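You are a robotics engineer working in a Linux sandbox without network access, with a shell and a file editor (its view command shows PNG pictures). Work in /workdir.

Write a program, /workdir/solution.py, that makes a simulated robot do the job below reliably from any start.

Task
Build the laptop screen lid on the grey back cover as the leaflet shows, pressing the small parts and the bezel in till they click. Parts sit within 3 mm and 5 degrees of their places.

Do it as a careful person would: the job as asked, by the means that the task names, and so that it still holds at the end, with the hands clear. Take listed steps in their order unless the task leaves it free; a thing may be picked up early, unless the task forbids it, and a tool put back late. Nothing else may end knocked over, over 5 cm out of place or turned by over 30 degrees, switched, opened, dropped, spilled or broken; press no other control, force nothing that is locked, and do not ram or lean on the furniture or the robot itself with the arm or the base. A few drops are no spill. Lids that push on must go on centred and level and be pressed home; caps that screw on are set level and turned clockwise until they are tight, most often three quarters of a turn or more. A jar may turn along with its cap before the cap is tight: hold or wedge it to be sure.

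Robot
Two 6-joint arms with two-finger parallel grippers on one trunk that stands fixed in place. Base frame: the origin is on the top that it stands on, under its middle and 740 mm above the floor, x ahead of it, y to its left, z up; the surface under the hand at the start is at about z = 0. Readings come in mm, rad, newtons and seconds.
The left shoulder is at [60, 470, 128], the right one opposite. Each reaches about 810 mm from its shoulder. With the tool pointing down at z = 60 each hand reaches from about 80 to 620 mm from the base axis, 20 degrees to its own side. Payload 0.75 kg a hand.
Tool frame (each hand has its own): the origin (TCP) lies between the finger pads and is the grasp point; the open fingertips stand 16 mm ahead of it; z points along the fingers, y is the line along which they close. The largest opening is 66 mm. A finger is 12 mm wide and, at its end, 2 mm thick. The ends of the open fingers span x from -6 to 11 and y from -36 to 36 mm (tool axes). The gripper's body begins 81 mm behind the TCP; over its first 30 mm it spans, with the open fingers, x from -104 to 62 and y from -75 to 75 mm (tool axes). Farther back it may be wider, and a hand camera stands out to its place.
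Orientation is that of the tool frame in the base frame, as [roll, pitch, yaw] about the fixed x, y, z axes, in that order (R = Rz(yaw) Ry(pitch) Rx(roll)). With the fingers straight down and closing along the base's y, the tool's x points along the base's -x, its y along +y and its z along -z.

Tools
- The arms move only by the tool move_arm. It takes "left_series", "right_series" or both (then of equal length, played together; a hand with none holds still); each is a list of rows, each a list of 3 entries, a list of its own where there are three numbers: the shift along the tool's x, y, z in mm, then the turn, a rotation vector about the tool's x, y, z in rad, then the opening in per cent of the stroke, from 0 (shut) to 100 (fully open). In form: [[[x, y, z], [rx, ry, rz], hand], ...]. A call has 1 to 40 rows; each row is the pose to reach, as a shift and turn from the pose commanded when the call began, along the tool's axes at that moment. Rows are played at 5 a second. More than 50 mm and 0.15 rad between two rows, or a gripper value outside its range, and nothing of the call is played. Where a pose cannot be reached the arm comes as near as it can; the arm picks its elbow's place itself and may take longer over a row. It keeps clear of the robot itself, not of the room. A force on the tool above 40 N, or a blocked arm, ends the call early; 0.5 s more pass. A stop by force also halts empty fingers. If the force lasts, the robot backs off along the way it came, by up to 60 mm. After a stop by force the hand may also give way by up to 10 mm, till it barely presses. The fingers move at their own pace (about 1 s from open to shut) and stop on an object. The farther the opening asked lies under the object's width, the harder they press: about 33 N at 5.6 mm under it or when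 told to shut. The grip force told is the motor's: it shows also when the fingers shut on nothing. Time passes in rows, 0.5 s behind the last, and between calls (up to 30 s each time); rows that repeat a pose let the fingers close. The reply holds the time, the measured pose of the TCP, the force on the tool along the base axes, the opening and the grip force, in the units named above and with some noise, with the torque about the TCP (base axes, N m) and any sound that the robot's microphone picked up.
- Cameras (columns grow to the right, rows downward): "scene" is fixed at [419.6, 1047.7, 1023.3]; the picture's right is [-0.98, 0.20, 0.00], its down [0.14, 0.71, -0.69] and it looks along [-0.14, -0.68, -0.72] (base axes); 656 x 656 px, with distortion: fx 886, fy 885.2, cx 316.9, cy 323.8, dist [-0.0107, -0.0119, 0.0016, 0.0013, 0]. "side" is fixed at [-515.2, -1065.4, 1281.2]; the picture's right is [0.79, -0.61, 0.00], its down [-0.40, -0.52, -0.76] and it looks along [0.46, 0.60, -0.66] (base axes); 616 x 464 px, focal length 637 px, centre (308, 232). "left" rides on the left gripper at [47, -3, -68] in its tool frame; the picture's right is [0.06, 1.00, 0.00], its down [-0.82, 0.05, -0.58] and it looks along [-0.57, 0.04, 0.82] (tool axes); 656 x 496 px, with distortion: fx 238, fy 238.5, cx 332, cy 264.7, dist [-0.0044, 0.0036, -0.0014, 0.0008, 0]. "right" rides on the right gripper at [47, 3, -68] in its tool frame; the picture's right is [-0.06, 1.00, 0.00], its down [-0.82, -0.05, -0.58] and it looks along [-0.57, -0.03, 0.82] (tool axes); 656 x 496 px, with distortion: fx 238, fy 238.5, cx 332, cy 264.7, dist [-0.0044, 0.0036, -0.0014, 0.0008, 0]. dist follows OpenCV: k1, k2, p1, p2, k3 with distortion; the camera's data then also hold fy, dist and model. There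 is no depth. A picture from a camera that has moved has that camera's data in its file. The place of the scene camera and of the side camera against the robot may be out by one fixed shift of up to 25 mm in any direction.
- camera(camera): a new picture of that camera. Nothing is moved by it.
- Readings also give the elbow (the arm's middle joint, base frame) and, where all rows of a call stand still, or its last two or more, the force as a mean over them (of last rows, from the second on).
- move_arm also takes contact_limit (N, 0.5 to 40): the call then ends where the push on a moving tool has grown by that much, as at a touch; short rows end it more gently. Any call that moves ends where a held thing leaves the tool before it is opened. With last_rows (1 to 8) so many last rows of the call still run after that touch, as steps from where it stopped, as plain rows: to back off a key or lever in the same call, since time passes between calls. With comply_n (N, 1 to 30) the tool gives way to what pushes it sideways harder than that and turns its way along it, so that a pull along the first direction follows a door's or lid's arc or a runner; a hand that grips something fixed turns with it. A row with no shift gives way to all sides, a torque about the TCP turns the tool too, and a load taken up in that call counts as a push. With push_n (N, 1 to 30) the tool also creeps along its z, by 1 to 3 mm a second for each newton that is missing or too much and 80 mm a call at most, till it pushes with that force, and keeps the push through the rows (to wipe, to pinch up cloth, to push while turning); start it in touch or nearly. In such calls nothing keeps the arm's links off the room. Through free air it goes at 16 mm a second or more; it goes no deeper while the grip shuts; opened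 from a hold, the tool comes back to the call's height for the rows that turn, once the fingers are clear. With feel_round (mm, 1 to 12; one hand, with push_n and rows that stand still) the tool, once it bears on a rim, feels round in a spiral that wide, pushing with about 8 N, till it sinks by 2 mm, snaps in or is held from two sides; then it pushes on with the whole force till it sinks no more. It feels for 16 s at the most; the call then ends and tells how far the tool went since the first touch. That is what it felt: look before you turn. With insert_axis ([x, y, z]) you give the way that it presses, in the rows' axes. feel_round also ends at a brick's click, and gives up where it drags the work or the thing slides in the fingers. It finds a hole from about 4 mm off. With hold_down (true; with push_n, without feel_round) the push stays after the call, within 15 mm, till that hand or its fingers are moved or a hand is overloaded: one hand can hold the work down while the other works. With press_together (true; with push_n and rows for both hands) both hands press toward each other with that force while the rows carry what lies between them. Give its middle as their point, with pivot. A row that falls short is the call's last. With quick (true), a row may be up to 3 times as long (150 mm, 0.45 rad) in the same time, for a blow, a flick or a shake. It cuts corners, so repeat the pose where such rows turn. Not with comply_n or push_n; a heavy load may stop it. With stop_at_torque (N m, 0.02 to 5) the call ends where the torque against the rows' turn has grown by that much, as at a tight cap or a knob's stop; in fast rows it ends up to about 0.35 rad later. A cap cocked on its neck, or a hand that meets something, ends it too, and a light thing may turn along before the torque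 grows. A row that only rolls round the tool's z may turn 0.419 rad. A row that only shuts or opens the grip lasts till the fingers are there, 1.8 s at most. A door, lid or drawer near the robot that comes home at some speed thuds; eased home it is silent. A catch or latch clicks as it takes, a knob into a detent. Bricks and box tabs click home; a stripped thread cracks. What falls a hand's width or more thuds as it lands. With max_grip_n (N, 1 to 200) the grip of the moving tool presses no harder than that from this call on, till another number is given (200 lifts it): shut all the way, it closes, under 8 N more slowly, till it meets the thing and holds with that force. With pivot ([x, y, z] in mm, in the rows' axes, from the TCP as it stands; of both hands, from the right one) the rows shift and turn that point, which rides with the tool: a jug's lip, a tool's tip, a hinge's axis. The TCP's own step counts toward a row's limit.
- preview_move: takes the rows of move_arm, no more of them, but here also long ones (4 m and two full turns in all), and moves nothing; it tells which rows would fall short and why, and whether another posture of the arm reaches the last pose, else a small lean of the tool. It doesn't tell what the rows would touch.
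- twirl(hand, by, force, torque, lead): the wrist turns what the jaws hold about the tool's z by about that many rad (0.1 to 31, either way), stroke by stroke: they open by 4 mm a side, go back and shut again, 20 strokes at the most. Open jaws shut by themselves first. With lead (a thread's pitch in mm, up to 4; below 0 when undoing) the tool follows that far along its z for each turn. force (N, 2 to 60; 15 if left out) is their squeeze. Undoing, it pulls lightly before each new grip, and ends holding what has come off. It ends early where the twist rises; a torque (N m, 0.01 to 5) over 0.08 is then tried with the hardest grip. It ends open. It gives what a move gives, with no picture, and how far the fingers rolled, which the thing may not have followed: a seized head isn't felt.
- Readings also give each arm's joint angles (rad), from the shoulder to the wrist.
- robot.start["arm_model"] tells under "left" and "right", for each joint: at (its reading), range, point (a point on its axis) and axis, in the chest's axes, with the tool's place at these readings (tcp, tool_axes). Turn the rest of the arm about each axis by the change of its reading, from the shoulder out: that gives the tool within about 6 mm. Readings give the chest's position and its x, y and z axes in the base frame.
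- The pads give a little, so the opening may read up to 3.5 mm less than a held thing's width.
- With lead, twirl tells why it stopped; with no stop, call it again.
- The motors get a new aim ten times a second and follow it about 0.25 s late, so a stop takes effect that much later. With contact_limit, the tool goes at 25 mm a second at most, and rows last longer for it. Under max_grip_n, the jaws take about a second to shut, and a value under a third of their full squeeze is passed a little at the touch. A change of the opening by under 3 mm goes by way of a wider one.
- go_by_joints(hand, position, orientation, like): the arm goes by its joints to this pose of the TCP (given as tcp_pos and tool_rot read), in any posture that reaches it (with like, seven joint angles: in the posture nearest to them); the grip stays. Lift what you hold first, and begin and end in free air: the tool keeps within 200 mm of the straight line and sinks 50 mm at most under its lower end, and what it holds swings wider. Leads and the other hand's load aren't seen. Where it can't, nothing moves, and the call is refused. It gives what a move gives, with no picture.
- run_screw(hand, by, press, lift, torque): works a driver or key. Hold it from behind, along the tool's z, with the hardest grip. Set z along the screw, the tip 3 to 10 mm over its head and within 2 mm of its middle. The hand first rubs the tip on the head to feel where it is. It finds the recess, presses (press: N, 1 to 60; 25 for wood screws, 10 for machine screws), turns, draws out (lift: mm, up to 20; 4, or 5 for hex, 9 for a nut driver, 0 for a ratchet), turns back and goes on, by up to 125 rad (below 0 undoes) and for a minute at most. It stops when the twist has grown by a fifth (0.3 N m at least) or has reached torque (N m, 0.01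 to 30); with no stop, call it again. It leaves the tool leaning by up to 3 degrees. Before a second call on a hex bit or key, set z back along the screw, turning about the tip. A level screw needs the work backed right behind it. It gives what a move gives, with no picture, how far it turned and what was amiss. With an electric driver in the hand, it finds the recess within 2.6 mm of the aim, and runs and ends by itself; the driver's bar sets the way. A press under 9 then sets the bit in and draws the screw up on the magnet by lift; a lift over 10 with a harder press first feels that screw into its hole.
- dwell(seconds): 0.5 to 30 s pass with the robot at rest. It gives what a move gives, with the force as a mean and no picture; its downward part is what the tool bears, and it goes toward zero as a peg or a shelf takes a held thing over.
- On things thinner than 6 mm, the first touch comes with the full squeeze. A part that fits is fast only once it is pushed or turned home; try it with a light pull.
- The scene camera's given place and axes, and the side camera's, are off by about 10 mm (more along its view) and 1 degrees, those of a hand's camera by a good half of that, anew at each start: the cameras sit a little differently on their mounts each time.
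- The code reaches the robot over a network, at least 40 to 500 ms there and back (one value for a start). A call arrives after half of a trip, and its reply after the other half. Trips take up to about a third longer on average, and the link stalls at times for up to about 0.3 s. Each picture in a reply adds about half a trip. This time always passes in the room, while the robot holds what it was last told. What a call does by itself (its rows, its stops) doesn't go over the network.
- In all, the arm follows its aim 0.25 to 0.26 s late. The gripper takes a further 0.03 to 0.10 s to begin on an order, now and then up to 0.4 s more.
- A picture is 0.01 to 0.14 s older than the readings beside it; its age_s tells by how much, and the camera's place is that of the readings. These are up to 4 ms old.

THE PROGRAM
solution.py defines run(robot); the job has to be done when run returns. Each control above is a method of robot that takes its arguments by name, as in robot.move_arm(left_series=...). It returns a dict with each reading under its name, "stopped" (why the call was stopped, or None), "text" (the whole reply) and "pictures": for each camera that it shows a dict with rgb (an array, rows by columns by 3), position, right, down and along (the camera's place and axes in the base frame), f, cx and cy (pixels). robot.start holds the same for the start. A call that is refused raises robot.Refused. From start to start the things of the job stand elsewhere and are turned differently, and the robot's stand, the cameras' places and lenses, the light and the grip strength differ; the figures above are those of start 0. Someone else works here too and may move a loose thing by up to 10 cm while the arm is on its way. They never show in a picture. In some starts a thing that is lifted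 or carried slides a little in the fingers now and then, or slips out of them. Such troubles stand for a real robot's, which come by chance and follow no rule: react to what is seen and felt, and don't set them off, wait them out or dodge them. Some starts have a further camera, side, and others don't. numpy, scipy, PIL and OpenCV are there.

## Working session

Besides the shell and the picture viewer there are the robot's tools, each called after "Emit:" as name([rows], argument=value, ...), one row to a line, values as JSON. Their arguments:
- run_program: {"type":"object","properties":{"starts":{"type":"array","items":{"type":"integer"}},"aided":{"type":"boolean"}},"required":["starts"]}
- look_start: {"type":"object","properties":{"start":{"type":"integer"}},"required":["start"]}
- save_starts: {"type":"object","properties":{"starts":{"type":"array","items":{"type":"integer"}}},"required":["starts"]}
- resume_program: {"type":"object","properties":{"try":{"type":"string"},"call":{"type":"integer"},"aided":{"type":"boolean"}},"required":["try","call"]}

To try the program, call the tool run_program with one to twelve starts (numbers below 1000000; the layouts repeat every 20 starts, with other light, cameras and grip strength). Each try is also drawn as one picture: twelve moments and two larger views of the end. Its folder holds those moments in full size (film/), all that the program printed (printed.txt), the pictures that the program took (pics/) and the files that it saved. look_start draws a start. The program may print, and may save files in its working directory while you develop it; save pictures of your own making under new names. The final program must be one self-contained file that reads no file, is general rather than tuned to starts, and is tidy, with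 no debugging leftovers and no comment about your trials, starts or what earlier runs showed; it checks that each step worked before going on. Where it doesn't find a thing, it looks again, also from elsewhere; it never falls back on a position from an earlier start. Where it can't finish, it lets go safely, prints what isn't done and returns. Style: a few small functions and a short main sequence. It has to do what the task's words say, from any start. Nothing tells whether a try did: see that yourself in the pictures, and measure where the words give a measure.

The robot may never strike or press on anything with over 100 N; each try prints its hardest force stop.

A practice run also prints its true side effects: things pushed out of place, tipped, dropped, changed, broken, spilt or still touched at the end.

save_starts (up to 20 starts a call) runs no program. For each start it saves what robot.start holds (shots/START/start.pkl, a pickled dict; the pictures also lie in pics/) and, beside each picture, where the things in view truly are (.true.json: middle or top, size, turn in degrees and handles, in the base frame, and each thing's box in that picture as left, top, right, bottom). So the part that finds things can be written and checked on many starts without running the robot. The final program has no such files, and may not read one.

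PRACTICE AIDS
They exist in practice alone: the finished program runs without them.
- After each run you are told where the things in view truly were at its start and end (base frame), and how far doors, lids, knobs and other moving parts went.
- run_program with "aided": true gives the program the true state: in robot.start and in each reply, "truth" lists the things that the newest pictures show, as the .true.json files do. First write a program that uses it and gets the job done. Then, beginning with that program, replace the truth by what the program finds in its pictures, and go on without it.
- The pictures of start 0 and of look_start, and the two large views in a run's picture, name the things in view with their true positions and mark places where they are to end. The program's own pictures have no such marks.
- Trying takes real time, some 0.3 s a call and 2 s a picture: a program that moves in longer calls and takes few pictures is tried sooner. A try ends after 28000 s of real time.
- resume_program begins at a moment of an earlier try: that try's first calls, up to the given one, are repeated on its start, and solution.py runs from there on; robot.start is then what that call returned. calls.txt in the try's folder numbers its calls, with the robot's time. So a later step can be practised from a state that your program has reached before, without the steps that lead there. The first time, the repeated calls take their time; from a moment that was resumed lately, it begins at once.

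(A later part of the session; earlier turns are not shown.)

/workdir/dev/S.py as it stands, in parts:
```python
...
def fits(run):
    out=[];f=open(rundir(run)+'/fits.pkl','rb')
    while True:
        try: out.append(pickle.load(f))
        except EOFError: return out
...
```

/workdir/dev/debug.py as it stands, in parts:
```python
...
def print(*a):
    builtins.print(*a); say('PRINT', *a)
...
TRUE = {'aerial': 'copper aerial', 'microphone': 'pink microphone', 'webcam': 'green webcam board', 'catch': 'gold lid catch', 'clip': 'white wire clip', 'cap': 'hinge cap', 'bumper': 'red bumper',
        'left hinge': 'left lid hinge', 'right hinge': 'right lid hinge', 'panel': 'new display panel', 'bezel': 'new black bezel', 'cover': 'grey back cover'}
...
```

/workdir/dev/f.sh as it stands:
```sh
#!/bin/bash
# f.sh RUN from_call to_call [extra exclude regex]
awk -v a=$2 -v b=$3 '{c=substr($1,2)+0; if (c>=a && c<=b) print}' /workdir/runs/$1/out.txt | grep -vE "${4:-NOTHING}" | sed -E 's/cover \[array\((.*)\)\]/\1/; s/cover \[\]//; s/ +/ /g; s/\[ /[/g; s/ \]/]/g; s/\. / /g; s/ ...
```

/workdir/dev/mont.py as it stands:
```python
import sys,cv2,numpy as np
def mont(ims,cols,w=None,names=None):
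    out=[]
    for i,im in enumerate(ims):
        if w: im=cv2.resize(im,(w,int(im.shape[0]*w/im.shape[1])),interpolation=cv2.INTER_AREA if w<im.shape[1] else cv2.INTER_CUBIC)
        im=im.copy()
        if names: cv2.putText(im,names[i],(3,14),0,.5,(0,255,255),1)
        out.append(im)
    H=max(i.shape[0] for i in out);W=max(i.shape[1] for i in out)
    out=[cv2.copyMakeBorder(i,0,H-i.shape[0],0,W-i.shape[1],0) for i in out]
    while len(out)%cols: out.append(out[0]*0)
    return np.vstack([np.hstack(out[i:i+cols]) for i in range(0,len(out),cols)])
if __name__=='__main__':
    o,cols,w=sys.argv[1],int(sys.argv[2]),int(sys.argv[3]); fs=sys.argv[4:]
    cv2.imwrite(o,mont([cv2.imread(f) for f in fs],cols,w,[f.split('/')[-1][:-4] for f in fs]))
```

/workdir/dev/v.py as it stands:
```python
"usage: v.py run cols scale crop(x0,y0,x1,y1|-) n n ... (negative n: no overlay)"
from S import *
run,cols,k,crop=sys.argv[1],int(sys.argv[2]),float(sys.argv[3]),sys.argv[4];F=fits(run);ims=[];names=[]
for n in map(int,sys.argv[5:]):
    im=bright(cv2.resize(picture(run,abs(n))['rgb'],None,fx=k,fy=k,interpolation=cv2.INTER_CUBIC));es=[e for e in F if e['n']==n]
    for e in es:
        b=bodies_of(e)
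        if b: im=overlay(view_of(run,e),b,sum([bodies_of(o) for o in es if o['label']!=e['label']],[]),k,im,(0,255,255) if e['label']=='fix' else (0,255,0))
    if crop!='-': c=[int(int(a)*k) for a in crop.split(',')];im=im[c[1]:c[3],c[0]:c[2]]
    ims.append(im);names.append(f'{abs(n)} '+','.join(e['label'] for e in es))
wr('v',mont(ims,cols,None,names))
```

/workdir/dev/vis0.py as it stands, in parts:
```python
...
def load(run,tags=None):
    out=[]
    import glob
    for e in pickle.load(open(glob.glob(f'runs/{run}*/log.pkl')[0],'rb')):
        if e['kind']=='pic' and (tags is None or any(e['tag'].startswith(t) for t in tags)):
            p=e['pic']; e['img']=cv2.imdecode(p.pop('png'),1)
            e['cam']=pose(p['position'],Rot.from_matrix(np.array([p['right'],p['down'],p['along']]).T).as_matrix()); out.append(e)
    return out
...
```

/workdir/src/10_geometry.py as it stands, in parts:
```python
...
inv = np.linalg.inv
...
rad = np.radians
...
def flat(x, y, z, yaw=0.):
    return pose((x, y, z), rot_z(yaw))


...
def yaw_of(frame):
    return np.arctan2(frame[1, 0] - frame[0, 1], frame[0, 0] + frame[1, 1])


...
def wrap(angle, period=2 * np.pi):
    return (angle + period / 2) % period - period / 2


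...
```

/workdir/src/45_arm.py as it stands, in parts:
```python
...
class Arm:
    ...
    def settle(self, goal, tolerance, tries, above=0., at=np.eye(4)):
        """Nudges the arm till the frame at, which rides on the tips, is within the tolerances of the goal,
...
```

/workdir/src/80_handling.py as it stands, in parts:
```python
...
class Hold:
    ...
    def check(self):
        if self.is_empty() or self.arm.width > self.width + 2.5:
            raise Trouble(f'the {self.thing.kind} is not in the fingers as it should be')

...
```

```bash
cd /workdir && export OMP_NUM_THREADS=1; dev/f.sh 015_start3 781 964 "loose|travel|see |at grasp|width|miss| fix " | cut -c1-110 | grep -vE "^\[(79[0-9]|80[0-9])\] poke.* (0|2) \["; python3 dev/v.py 015_start3 4 3 277,180,387,300 705 708 710 714 769 773 775 781
```

```text
[781] TOUCH cap [0.2 0.4 2.7 -1.3 -0.1 0.2]
[781] TRUE cap [-108 111 18 0 0 0] tilt 1 [18.0, 26.0] est-true [-0.8 1.6 -3.8] 
[782] press 2 [0.2 0.4 2.6 -1.3 -0.1 0.3] [-1.3, 3.2, 7.3] 29.4
[783] press 4 [0.2 0.4 2.5 -1.3 -0.1 0.3] [0.5, -0.6, 9.7] 29.4
[792] poke [-109 112.2 19.5] 4 [-0.1 -1 5.7 -0.6 -0.6 0] [0.5, 0.1, 10.5]
[800] poke [-109 119.2 19.5] 4 [0.2 -0.6 5.8 -0.8 -0.1 0.1] [0.1, 0.9, 8.2]
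[808] poke [-109 105.2 19.5] 4 [0.9 -0.9 5.9 -0.6 -0.1 0.1] [1.8, -2.9, 11.5]
[810] PRINT the cap did not click
[810] == move cap left 2.7 grasp [0 0 6 0 20 180] from [242.5 7.3 14.3 -1.2 0.1 2.2] to [242.8 6.6 11.5 0 0 1.
[818] TRUE cap [-109 113 44 0 0 2] tilt 5 [44.0, 53.0] est-true [0.5 1 -3.1] 
[820] TRUE cap [-110 113 38 0 0 2] tilt 4 [38.0, 47.0] est-true [0.6 1.3 -2.6] 
[828] TRUE cap [-109 110 24 0 0 2] tilt 5 [24.0, 32.0] est-true [0.5 1.4 -3.3] 
[829] press 0 [-0.1 -0.2 2.6 0.6 -0.1 0.2] [-0.1, 2.1, 5.2] 29.4
[830] TOUCH cap [-0.1 -0.2 2.8 0.7 0.1 0.2]
[830] TRUE cap [-110 111 17 0 0 1] tilt 5 [17.0, 26.0] est-true [0.9 1 -2.7] 
[831] press 2 [-0.1 -0.3 2.8 0.9 -0.2 0.4] [-0.1, 1.7, 10.4] 29.4
[832] press 4 [-0 -0.3 2.8 1 -0.3 0.4] [-0.6, 1.6, 9.6] 29.4
[839] poke [-109 112.2 19.5] 0 [-0.2 -0.9 2 -0.7 -0.1 -0.1] [-0.3, 0.9, 1.6]
[840] poke [-109 112.2 19.5] 2 [-0 -1.3 0.9 -0.8 -0.1 -0.1] [-0.9, 1.6, 1.7]
[841] TEXT heard: snap
[841] poke [-109 112.2 19.5] 4 [-0.1 -1.4 -0.1 -0.8 -0.1 -0.1] [1.2, -1.1, 8.2]
[843] ===== cap
[843] == move cap left 1.6 grasp [0 0 4.6 0 0 180] from [440.2 104.8 -0.1 0 0 97.3] to [177.7 0 0 0 0 91.9]
[859] TRUE cap [91 203 28 0 0 96] tilt 0 [28.0, 35.0] est-true [1.6 -0.7 -3.3] 
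[862] press 0 [1.9 0.8 0.6 0.7 -0.7 -0.4] [-0.7, 1.7, 1.9] 29.4
[863] press 2 [3.3 1 -1.4 0.9 -1.1 -0.4] [-0.9, 3.3, 4.9] 29.4
[866] == move cap right 1.5 grasp [0 0 4.6 0 0 0] from [182.1 1.9 -1.2 -1.4 -1.2 91.3] to [250.3 -217.7 11.5 0
[879] TRUE cap [-172 108 28 0 0 89] tilt 0 [28.0, 36.0] est-true [0.7 0.9 -0.4] 
[881] TRUE cap [-112 -112 36 0 0 0] tilt 0 [36.0, 44.0] est-true [-0.6 0.6 -1.6] 
[885] TRUE cap [-107 -111 22 0 0 0] tilt 2 [22.0, 31.0] est-true [-1.1 0.6 -2.3] 
[886] press 0 [-0.1 0.8 3.3 1 -0.1 0.3] [-0.3, -1.4, 8.2] 29.4
[887] TOUCH cap [0.3 0.9 4.2 0.4 0.2 0.2]
[887] TRUE cap [-108 -112 18 0 0 0] tilt 1 [18.0, 26.0] est-true [-0.7 0.7 -2.3] 
[888] press 2 [0.3 1 3.9 0 0.5 0.2] [-2.5, -1.7, 12.3] 29.4
[889] press 4 [-0.3 -0 0.8 -0.5 0.9 0.2] [0.1, 0.9, 1.4] 29.4
[896] TEXT heard: snap
[896] poke [-109 -112.2 19.5] 0 [0.5 0.3 0.7 -0.3 -0.4 0.1] [-1.0, -1.9, 4.2]
[898] ===== bumper
[898] == move bumper left 0.6 grasp [0 0 5.3 0 10 -90] from [362 113.2 -0.5 0 0 23] to [441.3 27 12 0 0 -178.1
[908] TRUE bumper [13 213 29 0 0 24] tilt 1 [29.0, 36.0] est-true [0.6 0.2 -1.7] 
[910] TRUE bumper [91 126 41 0 0 180] tilt 1 [41.0, 48.0] est-true [0.1 -0.3 -1.5] 
[914] TRUE bumper [90 126 22 0 0 180] tilt 1 [22.0, 30.0] est-true [0.6 0.2 -0.7] 
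[919] TRUE bumper [90 126 23 0 0 180] tilt 1 [23.0, 31.0] est-true [0.8 -0.1 -0.6] 
[920] press 0 [0.2 0.5 2.5 0.3 0.2 -0] [-4.5, 4.6, 3.5] 5.9
[921] TOUCH bumper [0.1 0.3 2.6 0.2 0.3 -0]
[921] TRUE bumper [90 126 15 0 0 180] tilt 0 [15.0, 23.0] est-true [0.1 0.3 -0.4] 
[922] TEXT heard: snap
[922] press 3 [0.9 -0.5 2.3 0.2 0.2 0] [-2.4, 4.3, 9.8] 5.9
[923] TEXT heard: pop
[930] poke [90 126 20] 0 [0.8 -1.2 3.1 -0.3 -0.3 0] [-1.9, 2.5, 2.0]
[931] poke [90 126 20] 3 [1.2 -1.3 2.7 -0.3 -0.3 0] [-4.4, 3.4, 6.5]
[932] TEXT heard: snap
[932] poke [90 126 20] 6 [1.1 -1.8 2.3 -0.3 0.1 -0.1] [-2.7, 4.2, 13.6]
[934] ===== bumper
[934] == move bumper right 0.0 grasp [0 0 4.6 0 0 90] from [143.9 -174.7 0 -0 0 65.6] to [449.6 -224.8 12 0 0 
[945] TRUE bumper [-214 -69 28 0 0 -114] tilt 1 [28.0, 36.0] est-true [-2.1 1.9 -0.9] [0., -1]
[947] TRUE bumper [89 -129 36 0 0 180] tilt 0 [36.0, 43.0] est-true [-1 0.2 -1.5] [0., -1]
[950] TRUE bumper [92 -126 22 0 0 180] tilt 1 [22.0, 30.0] est-true [-0.9 0.4 -1.2] [0., -1]
[951] press 0 [0.5 0.4 1.6 -0.1 0.3 0.1] [0.6, 0.9, 5.5] 5.9
[952] TOUCH bumper [0.4 0.5 1.3 -0 0.4 0.2]
[952] TRUE bumper [91 -127 15 0 0 180] tilt 1 [15.0, 23.0] est-true [-0.6 1.5 -1.7] [0., -1]
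[953] press 3 [0.4 0.4 1.1 -0.1 0.4 0.2] [-1.8, -0.8, 11.8] 5.9
[954] press 6 [0.3 0.5 1 -0.2 0.5 0.3] [-2.7, -1.2, 15.6] 5.9
[961] TEXT heard: snap
[961] poke [90 -126 20] 0 [0.4 -0.5 2.7 -0.1 -0.5 0.1] [-1.9, -1.1, 4.9]
[964] END {'snap': 15, 'pop': 1} real 2226 cpu 174
```

View /workdir/view/v.png

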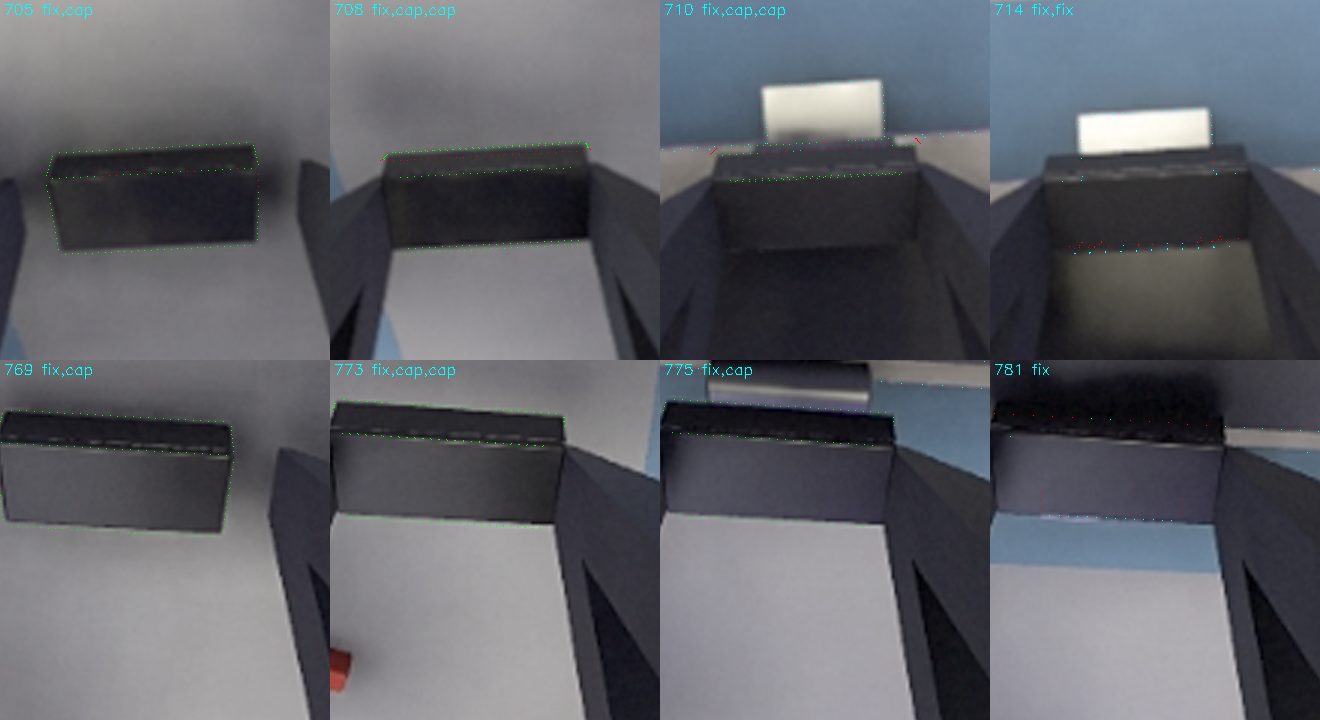

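```bash
cd /workdir && cat > dev/slides.py <<'E'
import re,sys,glob,numpy as np
for f in sorted(glob.glob(f'/workdir/runs/{sys.argv[1]}_*/out.txt')):
    row=[]
    for l in open(f):
        if '== move' in l or 'END' in l:
            if row and any(max(abs(e[0]),abs(e[1]))>float(sys.argv[2]) or t>=4 for _,e,t in row[1:]): print(f.split('/')[3][4:],kind,' '.join(f'{c}:{e[0]:.0f},{e[1]:.0f},{e[2]:.0f}/{t}' for c,e,t in row[:7]))
            row=[]
        m=re.match(r'\[(\d+).*TRUE (.*?) \[.*tilt (\d+).*est-true \[(.*?)\]',l)
        if m: kind=m[2]; row.append((m[1],np.array(m[4].split(),float),int(m[3])))
E
python3 dev/slides.py 015 1.7; dev/f.sh 015_start3 254 300 "loose|travel|at grasp|miss| fix " | cut -c1-150 | head -30
```

```text
start0 catch 273:-0,1,-1/1 276:0,-0,2/4 280:0,-0,2/5 282:-0,-1,1/4
start0 clip 294:-1,1,-0/0 296:-1,0,-1/0 299:-0,1,-2/4 301:-0,1,-2/3
start10 catch 265:1,-1,0/1 268:0,-0,1/4 275:-0,0,-0/5 277:-0,-1,-0/5
start10 catch 325:-0,0,-2/5 327:-1,0,-3/4 335:-1,-0,-3/6 337:-1,0,-2/5
start10 catch 400:-1,-0,0/39 402:-0,-0,1/38 410:0,0,0/38 417:-0,0,-0/38 419:0,1,0/38
start10 catch 515:0,-3,-0/14 517:-1,-2,-1/13 525:-0,-3,-2/14 527:1,-3,-1/14 529:0,-3,-1/13 531:0,-3,-1/13 534:-0,-3,-1/13
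start19 left hinge 91:-0,-0,1/0 94:-0,-0,-0/1 98:-0,0,-0/0 100:1,0,6/10
start19 webcam 302:1,-1,-0/0 305:0,-2,0/0 313:0,-1,-0/1 316:-0,-2,0/1 318:0,-0,-0/0
start19 catch 396:0,-6,3/39 398:-0,-4,2/38 402:0,-4,3/38 404:0,-3,3/39
start19 catch 459:-1,-1,0/26 461:-0,0,1/26 469:0,0,1/25 475:0,1,-0/25 477:-0,1,1/25 479:0,0,1/25 485:-0,0,0/25
start19 clip 512:-1,0,-1/0 514:-1,0,0/10 519:-0,0,1/10 521:-0,0,1/10
start2 left hinge 71:-1,-1,-0/0 74:0,0,17/8 76:0,-0,3/2 78:-0,-0,0/0 80:-0,-0,2/1
start2 catch 237:-0,1,-2/1 239:-0,-0,0/1 243:0,-0,-1/1 245:-2,-6,-5/1 247:-0,2,-20/5
start2 catch 269:-1,-0,-1/0 272:0,1,-3/1 276:-1,-0,-2/5 278:0,-1,1/5 280:1,-1,0/5 284:1,-1,0/4 286:0,-2,0/4
start2 clip 305:2,0,-1/0 307:-0,1,-1/3 311:0,-0,-1/4 313:0,0,-2/3
start3 webcam 322:-2,-2,1/0 324:-0,-1,1/1 330:-1,-0,-0/1 332:-1,-2,0/1
start3 clip 378:-1,0,-0/1 380:-0,3,1/1 384:0,3,1/5 386:1,3,1/4 388:0,1,2/5 392:0,1,2/5 394:1,0,1/4
start3 cap 708:-1,1,-2/0 710:4,0,0/19 714:3,1,-0/26 718:3,0,-1/26 720:4,0,0/26 722:3,0,0/27 726:3,1,-1/26
start3 cap 818:0,1,-3/5 820:1,1,-3/4 828:0,1,-3/5 830:1,1,-3/5
start4 right hinge 115:0,0,1/0 118:0,-0,1/1 123:0,0,1/0 125:0,0,5/6
start6 catch 255:-1,0,-1/0 257:-1,-2,-1/1 265:-0,-1,1/10 272:0,-1,0/10 274:-0,-1,0/10
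start6 clip 327:-1,1,-0/0 329:-1,1,-2/1 336:-0,1,-2/1 338:-1,2,-2/0
start8 left hinge 70:0,-2,0/0 73:-0,0,1/0 81:0,0,2/0 83:0,-0,0/0 85:2,-0,7/11
start8 right hinge 107:-0,-0,-0/0 110:1,-1,-1/0 115:-0,-1,1/0 117:-0,-0,2/10
start8 microphone 275:0,2,-3/4 277:1,2,-2/10 285:0,2,-2/10 287:1,2,-2/10 289:1,2,-2/10
start8 catch 349:0,0,-0/0 352:1,1,0/1 357:1,1,0/1 359:-8,1,1/1 361:0,-1,-1/1 366:1,-1,-1/4 368:0,-1,-0/4
start8 clip 383:1,-1,-2/1 385:-0,0,1/11 388:0,-1,0/11 390:0,-0,0/10
start8 clip 413:-0,0,-1/1 415:-0,1,-1/3 419:-0,2,-1/4 421:-0,1,-0/3
[254] ===== webcam
[257] see bezel 257 0.81/385 [-0.5 0 1.3 -0 -0.2 -0.1] [14.1 -364.7 12.6 -0.1 0.2 90]
[257] large panel 257 0.93 519 [134.8 114.2 4 -1.6 -0 6]
[257] large panel 257 0.61 384 [141.3 114.9 4.2 1.4 1.6 -174]
[257] large panel 257 0.81 412 [130.4 151.1 3.5 -1.4 -1.6 6]
[257] large panel 257 0.46 254 [139.5 149.3 1.4 -0.5 -3.6 -173.4]
[259] see panel 259 0.89/424 [-0.1 -0.2 -0.1 0.3 -0.2 0.1] [-213.5 223.2 3.8 -1.3 -0.3 4.2]
[261] see panel 261 0.89/592 [0.1 -0.5 -0.7 -0.3 0.2 -0.1] [-213.3 222.7 3.1 -1.6 -0 4.1]
[263] see panel 263 0.82/249 [-0.7 -1.2 0.8 -0.1 0.1 0.1] [-214 221.6 4 -1.7 0 4.2]
[265] == move panel left 0.7 grasp [3 85.3 7 0 0 0] from [134.2 112.4 4 -1.7 0 6.1] to [368.8 444.8 0 0 0 -28.1]
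[267] see panel 267 0.91/144 [0.8 0.9 0.5 -0.1 -0.1 0] [-213.2 222.4 4.5 -1.9 -0.1 4.2]
[270] see panel 270 0.79/100 [-0.2 0 0.2 0.1 -0 -0.1] [-213.4 222.4 4.8 -1.8 -0.1 4.1]
[274] width 1.1
[276] see panel 276 0.88/71 [-0.3 0.1 -1.3 0.9 0.5 0] [-213.9 226.8 27.1 -0.2 -0.1 4.3]
[276] TRUE panel [-215 227 26 0 0 4] tilt 0 [26.0, 48.0] est-true [1.1 -0.2 1.1] [-1., 0]
[277] TEXT stopped in row 11 (left hand): the held thing left the tool; the commanded pose is now the measured one
[277] PRINT the left arm was stopped: stopped in row 11 (left hand): the held thing left the tool; the commanded pose is now the measured one
[279] see bezel 279 0.82/397 [0.9 -0.2 0.4 -0 0.1 0] [15 -364.9 13 0 0.2 90]
[279] large panel 279 0.9 480 [141.9 135.4 3.1 -1.4 0.9 3.4]
[279] large panel 279 0.47 283 [148.9 134.3 -0.8 2.2 -0.7 -177.1]
[279] large panel 279 0.73 424 [143.1 101.8 5.6 -1.1 -1.9 3.4]
[279] large panel 279 0.37 239 [150.8 103.1 3.1 3.6 0.2 -176.8]
[281] see panel 281 0.94/394 [-0.7 0.4 0.3 0.1 -0.1 0] [-206.3 244.7 3.4 -1.3 0.8 1.6]
[283] see panel 283 0.91/716 [0.4 -0.2 -0 -0.1 0.3 -0.1] [-206 244.5 3.4 -1.3 1.1 1.4]
[285] see panel 285 0.81/219 [0.9 -2 0.4 -0.1 -0.2 0] [-205.1 242.4 3.8 -1.4 0.9 1.4]
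[287] == move panel left 0.6 grasp [3 85.3 7 0 0 180] from [142.5 133.6 3.8 -1.4 0.9 3.3] to [368.8 444.8 0 0 0 -28.1]
[289] see panel 289 0.86/219 [-0.3 2.2 -0 0.3 0 -0] [-205.3 244.7 3.8 -1.1 0.9 1.4]
[292] see panel 292 0.80/152 [-0.5 0.2 0.5 -0 0 -0] [-205.7 244.9 4.3 -1.2 0.9 1.4]
[295] width 1.1
[297] see panel 297 0.77/157 [-0.3 0 -2 1.5 -0.3 -0.1] [-207.6 247 28.4 0.5 0.9 1.5]
```

```bash
cd /workdir && dev/f.sh 015_start3 375 381 "loose|travel|miss| fix |bezel|panel"; echo; dev/f.sh 015_start8 380 385 "loose|travel|miss| fix |bezel|panel"; echo;  dev/f.sh 015_start2 237 252 "loose|travel|miss|bezel|panel"; echo; dev/f.sh 015_start10 259 312 "loose|travel|miss|bezel|panel|poke.* (0|3|6|10) \["
```

```text
[375] at grasp [-0.5 0.2 0.6 0.3 -0 -0.1] bias [-0.9 0.5 -5.2 -6.5 4.1 6.4]
[376] width 11.1
[378] see clip 378 0.37/8 [0.1 0 -0.1 -0 -0 0.1] [150.2 -207.9 25 0.6 1.1 48.2]
[378] see clip 378 0.45/10 [0.1 0.1 -0.8 -1.6 -2 0.2] [150.3 -207.8 24.2 -2 1.1 48.4]
[378] TRUE clip [151 -208 25 0 0 48] tilt 1 [25.0, 32.0] est-true [-0.8 0.1 -0] 
[380] see clip 380 0.53/12 [0 -0.4 -0.1 0 0 0] [-89.3 55.3 36.8 0.1 -0.1 -0]
[380] see clip 380 0.80/14 [-0.1 2.4 0 -4.6 -0.1 -0.1] [-89.3 58.2 36.9 -4.5 -0.1 -0.1]
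[380] TRUE clip [-89 55 36 0 0 0] tilt 1 [36.0, 43.0] est-true [-0.3 3.2 0.9] [0., -1]

[380] see clip 380 0.71/41 [0.4 0.1 -0.3 0 -0 0.4] [-215 34.3 -0.7 -0.1 0 147.1]
[380] at grasp [0.2 -1 0.1 0 0.1 0.4] bias [-0.3 -0.8 0.9 -2 -0.9 -2.5]
[381] width 10.8
[383] see clip 383 0.41/11 [-0 -0 -0 -0 0 -0] [-216 34.1 25.3 0.1 0.1 146.7]
[383] see clip 383 0.59/15 [0.1 0.2 -0.9 8.9 -6.1 -0.2] [-215.9 34.4 24.4 -10.7 0.1 146.6]
[383] TRUE clip [-217 35 26 0 0 -34] tilt 1 [26.0, 32.0] est-true [1.1 -0.6 -1.6] 
[385] see clip 385 0.72/18 [-0 0.1 -0 -0.1 0 0] [-89.1 55.2 32.6 -0.1 -0.3 -179.9]
[385] TRUE clip [-89 55 32 0 0 0] tilt 11 [32.0, 42.0] est-true [-0.1 0.2 0.6] 

[237] fix right 237 0.60/184 [-0.4 -0.1 -0.7 0.4 0 -0.1]
[237] see catch 237 0.49/7 [0.2 0.2 -0.1 -0 0 0] [-131.6 -191.9 25.6 -0.1 -0.7 129.3]
[237] see catch 237 0.67/8 [0.6 0.5 -0.9 -0 0 0] [-131.3 -191.6 24.7 -0.1 -0.7 129.3]
[237] TRUE catch [-131 -193 27 0 0 129] tilt 1 [27.0, 34.0] est-true [-0.3 1.4 -2.3] 
[239] fix right 239 0.45/250 [-0.3 0 0.1 0.1 -0.1 0.1]
[239] fix right 239 0.45/254 [-0.3 0.1 0.1 0.1 -0 0.1]
[239] see catch 239 0.50/6 [0 -0 0 -0 -0 -0] [90.7 -47.1 34.4 0 -0 0]
[239] see catch 239 0.51/6 [-0 0.1 0.3 -0.2 -0 -0] [90.7 -47 34.7 -0.2 -0 0]
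[239] TRUE catch [91 -47 34 0 0 0] tilt 1 [34.0, 41.0] est-true [-0.3 -0.1 0.4] 
[243] fix right 243 0.43/224 [-0.3 0 -0.3 0 0.2 -0.1]
[243] fix right 243 0.42/223 [-0.3 0 -0.3 0 0.2 -0.1]
[243] TRUE catch [92 -45 17 0 0 0] tilt 1 [17.0, 23.0] est-true [0.2 -0.1 -0.6] 
[244] press 0 [0.3 0.6 1 0.2 0.2 -0.2] [-0.2, -0.3, 3.2] 7.9
[245] fix right 245 0.42/206 [-0 -0.3 0.3 -0.3 -0.2 0]
[245] fix right 245 0.48/235 [-0.7 -5.6 -4.6 -1.6 5.1 0.6]
[245] TOUCH catch [-0.8 -5.1 -3.6 -1.4 5.2 0.4]
[245] TRUE catch [92 -45 10 0 0 0] tilt 1 [10.0, 17.0] est-true [-1.8 -6.1 -4.6] [1., 0]
[246] TEXT heard: snap
[247] fix right 247 0.19/89 [-1.7 -0.9 -0.7 -0.5 -0.7 0.2]
[247] fix right 247 0.43/253 [-0.5 2.2 -21 -0.2 5.7 0.3]
[247] see catch 247 0.85/10 [-0 0.1 -0 0.1 0 -0] [90.7 -45.8 8.9 -0.3 5.7 0.3]
[247] TRUE catch [91 -48 29 0 0 0] tilt 5 [29.0, 37.0] est-true [-0.3 2.2 -20.1] [1., -2]
[250] TEXT heard: pop
[252] fix right 252 0.29/160 [1.1 -0.7 2.4 -0.6 0.4 -0.7]
[252] fix right 252 0.32/180 [1.2 -2.3 6.2 0.9 -0.8 -0.9]
[252] PRINT the lid does not show as it should

[261] fix right 261 0.57/108 [-0.3 0.3 0.4 -0.1 0.3 -0.2]
[261] see catch 261 0.51/19 [-0.2 0.2 -0.1 0 -0 1.8] [-155.6 -179.5 -0.2 0 -0 91.6]
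[262] at grasp [0.4 -0.4 0.5 0 -0.2 -0.1] bias [-0.3 -1.9 3.1 0.3 -0.3 -0.2]
[263] width 7.8
[265] fix right 265 0.62/188 [0.5 -0.2 0.2 -0.2 -0.2 0.3]
[265] see catch 265 0.65/10 [-0 -0 -0 0 0.1 -0] [-155.8 -181.4 26.1 0.1 0.6 91.9]
[265] see catch 265 0.89/17 [-0.2 -0 -0 0 4.1 0] [-156 -181.4 26.1 4.1 0.6 92]
[265] TRUE catch [-157 -180 26 0 0 -89] tilt 1 [26.0, 33.0] est-true [1 -1.4 0.1] 
[268] fix right 268 0.49/333 [-0.1 -0.2 0.7 0.4 -0.5 0.2]
[268] fix right 268 0.49/333 [-0.2 -0.2 0.7 0.4 -0.5 0.2]
[268] see catch 268 0.62/10 [-0 -1.2 -0.5 -0 0 -0] [90 -49.3 33.9 -0 0.4 -179.6]
[268] see catch 268 0.57/6 [0 -0.1 -1.2 6.8 -0.3 0] [90 -48.2 33.2 -6.9 0.4 -179.6]
[268] TRUE catch [90 -49 33 0 0 0] tilt 4 [33.0, 41.0] est-true [0 -0.3 0.9] 
[275] fix right 275 0.45/264 [-0.2 0.3 -0.5 -0.5 0.4 -0]
[275] fix right 275 0.45/262 [-0.2 0.3 -0.5 -0.5 0.4 -0.1]
[275] TRUE catch [92 -45 16 0 0 -1] tilt 5 [16.0, 23.0] est-true [-0.2 0.1 -0.1] 
[276] press 0 [-0.4 0.1 1.8 -0.2 0.3 0.1] [-2.9, -2.6, 3.3] 7.8
[277] fix right 277 0.44/249 [0.1 -0.9 0 0.2 -0 -0.2]
[277] fix right 277 0.44/249 [0.1 -0.9 0 0.2 -0 -0.2]
[277] TOUCH catch [-0.3 -0.8 1.8 0 0.3 -0.1]
[277] TRUE catch [91 -46 11 0 0 -1] tilt 5 [11.0, 18.0] est-true [-0.1 -0.9 -0.2] [0., 1]
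[278] press 3 [-0.1 -0.6 1.7 0.1 0.3 -0.1] [-3.2, -2.9, 6.3] 7.8
[279] press 6 [0.4 -0.1 1.9 0.3 0.4 -0.2] [-0.3, -1.4, 11.7] 7.8
[284] fix right 284 0.52/330 [-0.7 -0.7 0.5 0.4 -0.3 0]
[290] poke [91.2 -46.1 15] 13 [1.5 3.4 0.8 0.9 1.2 -0.2] [-2.9, -3.8, 23.3]
[294] fix right 294 0.49/305 [-0.7 -1 0.8 0.4 -0.2 -0.1]
[300] poke [91.2 -47.1 15] 13 [0.3 0.7 -2.7 0.7 0.8 -0.4] [-4.7, -4.7, 22.5]
[304] fix right 304 0.52/329 [-0.9 -1.1 0.6 0.3 -0.2 -0]
[311] poke [91.2 -45.1 15] 13 [0.9 -0.2 -1 0.5 1.4 -0.2] [-5.0, -5.8, 23.6]
```

```bash
cd /workdir && awk '/===== micro/,0' runs/015_start4/out.txt | head -12 | cut -c1-420; n=$(grep -m1 "aerial did not" runs/015_start4/out.txt | sed 's/\[//; s/ .*//'); dev/f.sh 015_start4 $((n-42)) $n "loose|travel|miss|bezel|panel| fix |poke.* (3|6|10) \[";  dev/f.sh 015_start19 98 135 "loose|travel|miss|bezel|panel| fix |poke.* (3|6) \["
```

```text
[244 470s] ===== microphone
[244 470s] == move microphone right 0.8 grasp [ 0.  0.  4.  0. 20. 90.] from [ 160.  -238.1   -0.1    0.    -0.   172.3] to [418.9  35.    9.    0.    0.  177.8]
[244 470s] travel left [275.  470.  200.    0.    0.  -42.6] [30.]
[245 474s] travel right [ 160.  -238.1   43.9   -0.    20.   -97.7] [31.]
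[247 477s]  fix right 247 0.77/12 [-1.9 -1.3 -0.3 -0.1  0.1  0.1]
[247 477s]  see bezel 247 0.44/72 [ 1.5  3.8 -0.3  0.1  0.   0.1] [  15.  -365.5   12.5   -0.4   -0.    89.9]
[247 477s] loose [247] bezel 15,-365 1.0~0; bumper 7,-248 2.6~1; bumper 174,235 2.4~0; cap -209,55 1.9~3; cap -148,-46 1.8~1; catch 49,-344 1.9~1; clip -203,-112 1.7~2; long bar -19,498 1.2; microphone -156,-237 2.6~1; panel 15,599 1.0~0; short bar -69,-347 1.9; short bar -69,344 1.8; short bar 102,-347 1.6; short bar 102,344 1.6; webcam -223,198 1.9~1
[247 477s]  see microphone 247 0.77/26 [-0.  -0.  -0.1 -0.   0.   0. ] [-156.3 -237.5   -0.4    0.1   -0.   174.3]
[248 479s]   TEXT right hand out of reach, approached as far as the arm can: row 4 (row 4: the arm would meet the robot's body; short by 5.0 mm and 0.0 rad)
[248 479s] PRINT the right arm was stopped: out of reach
[249 481s] == move microphone right 0.8 grasp [ 0.  0.  4.  0. 20. 90.] from [ 160.7 -238.9   -0.4    0.1   -0.   172.1] to [418.9  35.    9.    0.    0.  177.8]
[249 481s] travel right [ 160.7 -238.9   43.6   -0.    19.9  -97.9] [31.]
[147] see aerial 147 0.57/41 [0 -0.1 0 0.1 -0 0] [89.4 -85.6 33.3 0.1 -0.2 0.5]
[147] see aerial 147 0.61/44 [0.1 0.5 1.3 3.1 -0.1 -0.1] [89.4 -85 34.6 3.1 -0.1 0.3]
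[147] TRUE aerial [90 -86 34 0 0 0] tilt 1 [34.0, 41.0] est-true [-0.6 0.4 -0.7] 
[152] TRUE aerial [93 -84 17 0 0 -1] tilt 1 [17.0, 23.0] est-true [-0.2 0.1 -1.4] 
[153] press 0 [0.1 -0.2 0.6 -0.6 0.5 -0.1] [-0.9, -2.8, 2.2] 7.8
[154] TOUCH aerial [0 -0.2 0.5 -0.7 0.6 -0.1]
[154] TRUE aerial [91 -85 10 0 0 -1] tilt 2 [10.0, 18.0] est-true [0.2 -0.5 -0.5] 
[155] press 3 [0 -0.2 0.4 -0.7 0.6 -0.1] [-0.6, -0.9, 8.8] 7.8
[156] press 6 [0.1 -0.2 0.1 -0.8 0.7 -0.1] [-2.6, -2.3, 13.4] 7.8
[163] poke [91.2 -85.3 15.1] 0 [1.4 1.1 2.8 -0.1 -0.5 0.2] [-2.0, -1.7, 3.7]
[167] poke [91.2 -85.3 15.1] 13 [2.6 1.7 1.9 -0.2 -0.4 0.2] [-1.3, -1.6, 25.4]
[173] poke [91.2 -76.3 15.1] 0 [0.3 -0.2 3.1 0.2 -0.6 -0.2] [-0.4, -0.3, 4.8]
[177] poke [91.2 -76.3 15.1] 13 [-0.4 -0.2 2 -0.4 -0 -0.2] [-1.8, -2.1, 24.8]
[183] poke [91.2 -94.3 15.1] 0 [0.3 0.3 3.1 -0.2 -0.4 -0.1] [-3.1, -4.7, 5.7]
[187] poke [91.2 -94.3 15.1] 13 [2.5 1 2 -0.3 -0.5 -0.1] [-0.8, -1.8, 24.0]
[189] PRINT the aerial did not click
[189] == move aerial right 6.8 grasp [0 0 2.6 0 0 -90] from [413.8 -96.4 9.4 -0.8 0.8 -2.3] to [413.8 -96.3 9 0 0 -2.2]
[98] see left hinge 98 0.76/152 [0 0.2 0.2 -0.3 -0.3 0.2] [-87 111.1 19.9 -0.9 -0.5 0.1]
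[98] TRUE left hinge [-87 111 20 0 0 0] tilt 0 [20.0, 29.0] est-true [-0 0.1 -0.1] 
[99] press 0 [0.8 -0.4 1.7 -0 -0 0.2] [-0.7, 1.7, 4.0] 24.8
[100] see left hinge 100 0.66/118 [0.2 -0 3.7 -0.3 -9.2 -0.1] [-87.9 112.1 14.6 -0.3 -9.3 0]
[100] TRUE left hinge [-89 112 9 0 0 0] tilt 10 [9.0, 42.0] est-true [1.1 0.1 5.6] 
[100] TOUCH left hinge [0.7 -0.1 5.6 -0.5 -9.3 -0]
[101] press 1.5 [0.7 0.3 2.6 -0.2 -9.1 -0] [-1.5, 1.4, 4.1] 24.8
[108] poke [-88.6 112.2 10.7] 0 [2 -3 8 -1.1 -0.3 0] [-3.2, 3.9, 15.2]
[111] poke [-88.6 112.2 10.7] 10 [2.3 -3.5 7.9 -0.9 -0 0] [-1.4, 2.2, 17.8]
[118] poke [-88.6 115.2 10.7] 0 [2 -2.8 7.5 -1.3 -0.6 -0.1] [-2.2, 4.6, 15.5]
[121] poke [-88.6 115.2 10.7] 10 [2.1 -3.2 7.5 -1.1 -0.4 -0.1] [-0.9, 1.8, 18.8]
[127] poke [-88.6 109.2 10.7] 0 [1.5 -2.1 7.7 -1 -0.5 0.2] [-2.0, 3.2, 13.6]
[130] poke [-88.6 109.2 10.7] 10 [2 -2.7 7.9 -1 -0.5 0.2] [-0.8, 0.5, 20.0]
[132] PRINT the left hinge did not click
[132] == move left hinge left 1.8 grasp [-20.5 0 3.9 0 20 180] from [289.6 162.7 11.6 0 -9.1 -1] to [288.6 162.1 9 0 0 -0.9]
[134] see left hinge 134 0.67/177 [-0.2 0 0.8 -0 0.1 -0.1] [-85.1 111.2 11.6 -0 0.1 -0.8]
```

```bash
cd /workdir && export OMP_NUM_THREADS=1; dev/f.sh 015_start4 157 215 "loose|travel|miss|bezel|panel|poke.* (3|6|10|13) \[" | cut -c1-110; dev/f.sh 015_start19 102 107 "travel"; python3 dev/v.py 015_start4 4 3 277,100,387,320 -154 -161 -171 -193
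```

```text
[161] fix right 161 0.52/221 [-0.1 0.6 -1 -0.5 -0.3 0.4]
[163] poke [91.2 -85.3 15.1] 0 [1.4 1.1 2.8 -0.1 -0.5 0.2] [-2.0, -1.7, 3.7]
[171] fix right 171 0.56/216 [-0.2 0.2 -0.5 0.1 -0.2 0.3]
[173] poke [91.2 -76.3 15.1] 0 [0.3 -0.2 3.1 0.2 -0.6 -0.2] [-0.4, -0.3, 4.8]
[181] fix right 181 0.51/232 [-0.4 0.2 -0.4 -0.3 -0.3 0.3]
[183] poke [91.2 -94.3 15.1] 0 [0.3 0.3 3.1 -0.2 -0.4 -0.1] [-3.1, -4.7, 5.7]
[189] PRINT the aerial did not click
[189] == move aerial right 6.8 grasp [0 0 2.6 0 0 -90] from [413.8 -96.4 9.4 -0.8 0.8 -2.3] to [413.8 -96.3 9 
[191] fix right 191 0.62/298 [-1.1 -0.5 0.3 0 -0.4 0.1]
[191] see aerial 191 0.41/64 [0 0.1 0.1 -0.1 0 -0.2] [91 -85.8 9.4 0.1 0 164]
[191] == move aerial right 6.2 grasp [0 0 2.6 0 0 -90] from [413.7 -96.8 9.4 0.1 0 161.8] to [413.8 -96.3 9 0 
[193] fix right 193 0.64/253 [-1 -1 -0.2 0.3 0 -0.1]
[193] see aerial 193 0.46/50 [-0 -0 0.1 -0 0 -0.1] [91.3 -84.3 9.1 0 -0 163.8]
[196] fix right 196 0.69/215 [0.4 0.7 0.1 -0.1 0.2 0.1]
[196] see aerial 196 0.50/75 [0 -0.2 0.3 0 -0 0.4] [91.3 -84.5 9.4 0 -0 164.2]
[196] at grasp [-0.3 -0.4 -0.3 0 -0.2 0.2] bias [0.2 1 1.9 0.1 1.8 1.1]
[197] width 7.8
[199] fix right 199 0.69/214 [0.8 -0.7 -0.8 -0.2 -0 -0]
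[199] see aerial 199 0.61/44 [0.1 0.4 -0 -0.1 0 -0] [91.1 -85.3 34.9 0.7 -0.3 163.7]
[199] see aerial 199 0.65/47 [0 0 0.8 -2.3 0.7 -0.1] [91 -85.7 35.8 3 -0.3 163.6]
[199] TRUE aerial [91 -85 36 0 0 -16] tilt 1 [36.0, 43.0] est-true [0.1 -0.3 -1.1] [0., 1]
[201] fix right 201 0.55/211 [-0.2 -0.3 -0.7 0.3 -0 0.3]
[201] see aerial 201 0.60/43 [0 0.1 -0 0.2 0 -0.1] [90.1 -86.6 32.2 0.4 0.1 0.4]
[201] see aerial 201 0.66/48 [0 0.7 1.2 3.8 -0.1 -0.3] [90.1 -86 33.4 3.9 0.1 0.2]
[201] TRUE aerial [90 -86 34 0 0 180] tilt 1 [34.0, 40.0] est-true [0.1 -0.6 -1.8] [0., 1]
[204] fix right 204 0.65/171 [-0 -0.3 -0.2 -0.3 0.2 -0.1]
[204] TRUE aerial [91 -84 17 0 0 179] tilt 1 [17.0, 24.0] est-true [0.6 -0.7 -1.3] [0., 1]
[205] press 0 [-0.7 -1 0 -0.5 0.8 -0.2] [-2.7, -3.1, 2.5] 7.8
[206] fix right 206 0.68/160 [0.1 0.4 0.2 -0.2 -0.1 0.1]
[206] TOUCH aerial [-0.6 -0.6 0.2 -0.8 0.7 -0.2]
[206] TRUE aerial [90 -85 11 0 0 179] tilt 2 [11.0, 18.0] est-true [0.6 -0.9 -1.8] 
[207] press 3 [-0.3 -0.4 -0 -0.8 0.6 -0.2] [0.6, -0.6, 9.8] 7.8
[208] press 6 [-0.2 -0.3 -0.1 -0.8 0.6 -0.2] [-0.6, -1.1, 14.3] 7.8
[213] fix right 213 0.52/214 [-0.3 0.4 -0.2 -0.3 -0.2 0.2]
[215] TEXT heard: snap
[215] poke [91.2 -85.3 15.1] 0 [0.9 0.6 1.6 -0.3 -0.6 0] [0.5, 0.0, 2.9]
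[106] fix left 106 0.69/166 [-0.3 -0.2 0.4 0.2 0.1 -0]
```

View /workdir/view/v.png

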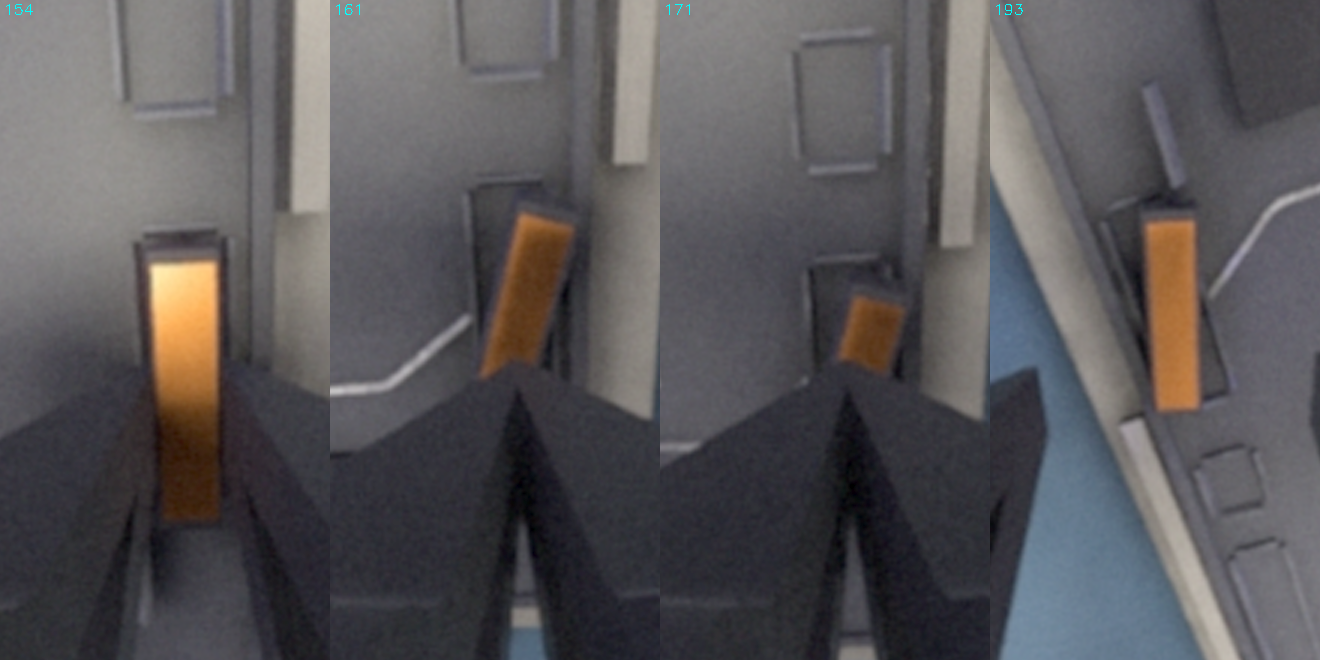

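```bash
cd /workdir && export OMP_NUM_THREADS=1; grep -h "TOUCH.*hinge" runs/015_*/out.txt | sed -E 's/.*TOUCH //; s/ +/ /g' | sort | paste - - ; python3 - <<'E'
import pickle,glob,numpy as np,json
np.set_printoptions(suppress=True,precision=1,linewidth=200)
L=sum([pickle.load(open(f,'rb')) for f in glob.glob('runs/015_*/settle.pkl')],[])
W=np.array([l[1] for l in L]);S=np.array([l[2] for l in L])*1e3;E=(np.array([l[3] for l in L])-W)*1e3;B=np.array([l[4] for l in L])*1e3
print(len(L),'bias mean',B.mean(0),'sd',B.std(0))
for j in range(6):
    out=[]
    for lo,hi in((-99,-6),(-6,-2.5),(-2.5,-1e-9),(-1e-9,1e-9),(1e-9,2.5),(2.5,6),(6,99)):
        m=(S[:,j]>=lo)&(S[:,j]<hi); out.append(f'{m.sum():4d}:{E[m,j].mean():5.1f}±{E[m,j].std():.1f}' if m.sum()>2 else ' '*14)
    m=abs(S[:,j])>2.5
    print(j,*out,'slope on bias %.2f'%np.polyfit(B[m,j],E[m,j],1)[0])
t=json.load(open(glob.glob('shots/3/pics/*scene*.true.json')[0]))
print({e['name']:e['size'] for e in (t if isinstance(t,list) else t['things'])})
E
```

```text
left hinge [ 0.3 -0.3 6.4 -0.2 -10.9 0.3]	left hinge [ 0.7 -0.1 5.6 -0.5 -9.3 -0. ]
left hinge [-0. -0.4 2.7 -0.5 0.1 0. ]	left hinge [-0.4 -0.1 1.4 0.4 -0.1 0.2]
left hinge [-0.6 -0.3 0.7 0.6 0.2 0.4]	left hinge [-0.7 0.3 1.4 0.6 0.1 0.3]
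left hinge [-0.8 -0.3 0.5 0.3 0.3 0.3]	left hinge [-0.8 0.1 1.2 0. -0. 0.6]
left hinge [-0.9 -0.1 1.3 0.2 -0.1 0.6]	right hinge [-0.3 0.7 1.5 0.8 0.6 0.4]
right hinge [-0.5 0.1 1.3 -0.2 0. -0.2]	right hinge [-0.5 0.8 2.4 0.2 -1.4 0.7]
right hinge [-0.7 0.3 0. 0. -0. 0.8]	right hinge [-0.8 0.3 0.6 -0. -0.3 -0.2]
right hinge [-0.8 0.4 0.4 -0. -0.2 -0.1]	right hinge [-0.9 0.1 0.4 -0.7 0.3 -0.1]
right hinge [-1. -0.1 2.8 -0.9 -5.9 0.1]	
810 bias mean [-0.4  1.7  1.5 -1.5 -0.8  1.1] sd [0.9 5.7 3.4 4.3 2.  3.5]
0    7:  2.7±2.0   13:  2.0±2.8                 776: -0.0±0.6                   5: -1.1±3.0    8: -2.0±2.4 slope on bias 0.60
1   37:  4.6±3.2   74:  2.5±1.7   47:  1.1±1.4  391: -0.2±1.1   43:  0.0±2.0   86: -0.9±2.6  132: -2.3±4.1 slope on bias -0.00
2   26:  3.4±4.1   37:  1.5±4.0                 470:  0.2±2.4   13:  1.1±2.8   65: -0.0±4.2  197: -1.9±4.7 slope on bias 0.22
3   79:  4.0±5.4  140:  0.2±2.7   93: -0.9±3.1  163: -0.2±2.4   79:  0.9±2.3  160:  0.1±2.9   96: -3.1±7.3 slope on bias 0.13
4  332:  0.6±4.1  149: -1.1±3.3   45:  1.1±4.0  123:  0.1±3.9   35: -0.6±3.8   85:  0.4±4.3   41: -1.0±4.2 slope on bias 0.60
5  100:  1.7±6.0  134:  0.2±3.3   98: -0.7±3.1  180:  0.1±2.3  101: -0.1±2.7  120:  0.1±3.6   77: -2.4±5.7 slope on bias 0.15
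{'new display panel': [268.0, 158.0, 22.0], 'left lid hinge': [48.0, 141.0, 9.0], 'hinge cap': [30.0, 13.0, 8.0], 'copper aerial': [36.0, 9.0, 6.0], 'white wire clip': [18.0, 12.0, 7.0], 'right lid hinge': [48.0, 141.0, 9.0], 'pink microphone': [16.0, 9.0, 6.0], 'gold lid catch': [12.0, 9.0, 6.0], 'new black bezel': [290.0, 205.0, 9.0], 'red bumper': [16.0, 7.0, 8.0], 'grey back cover': [290.0, 205.0, 10.0], 'screen lid leaflet': [420.0, 193.0, 265.0]}
```

```bash
cd /workdir && export OMP_NUM_THREADS=1; cat > dev/slides.py <<'E'
"true pose of held things in the tips' frame, per hold"
from S import *
for d in sorted(glob.glob(f'/workdir/runs/{sys.argv[1]}_*')):
    run=os.path.basename(d); F={}
    for e in fits(run):
        if e['label']=='fix': F.setdefault(e['n'],e)
    try: c=pickle.load(open(d+'/check.pkl','rb'))
    except Exception: continue
    M=dict(zip(('left','right'),[a['mount'] for a in c['arms']]));row=[];side=None;holds=0
    for l in open(d+'/out.txt'):
        if '== move' in l or 'END' in l or '] press' in l:
            if len(row)>1:
                holds+=1;D=np.array([r[1]-row[0][1] for r in row]);D[:,3]=wrap(D[:,3],180)
                if (abs(D)>[float(sys.argv[2])]*3+[3]).any(): print(run,kind,' '.join(f'{r[0]}:{x[0]:.0f},{x[1]:.0f},{x[2]:.0f},{x[3]:.0f}/{r[2]}' for r,x in zip(row[:6],D)))
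            row=[];side=re.search(r'(left|right) [\d.]+ grasp',l)[1] if '== move' in l else None
        m=re.match(r'\[(\d+).*TRUE (.*?) \[(.*?)\] tilt (\d+)',l)
        if m and side:
            n=int(m[1]);e=[F[k] for k in (n,n-1) if k in F and F[k]['side']==side]
            if e:
                kind=m[2];p=np.array(m[3].split(),float);T=M[side]@inv(e[0]['camera'])@e[0]['bodies'][0][1]@flat(*p[:3],rad(p[5]));row.append((n,np.r_[T[:3,3],np.degrees(yaw_of(T))],int(m[4])))
    print(run,holds,end='; ')
E
python3 dev/slides.py 015 2.2
```

```text
015_start0 catch 273:0,0,0,0/1 276:1,-0,-3,-1/4 280:1,-0,-3,-0/5
015_start0 9; 015_start10 10; 015_start19 left hinge 140:0,0,0,0/3 142:-0,1,2,1/2 145:-0,1,3,0/1 150:-1,1,3,0/1
015_start19 right hinge 168:0,0,0,0/1 171:1,0,0,-0/0 176:1,-0,-0,0/1 180:2,0,-6,0/3
015_start19 webcam 302:0,0,0,0/0 305:3,1,-0,-0/0 313:2,1,-0,-1/1 316:2,1,-0,-0/1
015_start19 12; 015_start2 left hinge 71:0,0,0,0/0 74:-1,1,-19,1/8 76:1,0,-6,0/2 78:-0,0,-4,0/0
015_start2 aerial 150:0,0,0,0/1 152:1,1,-3,0/1 156:1,1,-2,0/1
015_start2 catch 237:0,0,0,0/1 239:1,1,-3,0/1 243:1,1,-2,0/1
015_start2 catch 269:0,0,0,0/0 272:3,-3,2,-1/1 276:3,-2,2,0/5
015_start2 10; 015_start3 left hinge 99:0,0,0,0/1 102:1,-0,-6,-0/3 110:0,0,-1,-0/1 113:1,-0,-1,-0/1
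015_start3 panel 496:0,0,0,0/1 505:1,0,3,-1/1 512:2,-1,3,-1/1
015_start3 cap 708:0,0,0,0/0 710:2,0,-3,0/19 714:2,0,-3,1/26 718:2,0,-3,0/26
015_start3 bumper 945:0,0,0,0/1 947:1,-2,1,0/0 950:1,-2,0,0/1
015_start3 17; 015_start4 aerial 145:0,0,0,0/0 147:-0,2,0,-0/1 152:-1,2,1,-1/1
015_start4 5; 015_start6 webcam 222:0,0,0,0/0 225:-0,-3,-1,-1/1 229:-1,-3,-1,-1/1 232:-1,-2,-2,-0/1
015_start6 catch 255:0,0,0,0/0 257:1,2,-1,-0/1 265:2,1,-2,0/10 272:2,1,-2,-0/10
015_start6 9; 015_start8 clip 383:0,0,0,0/1 385:2,0,-2,0/11 388:1,-0,-1,0/11
015_start8 10; 
```

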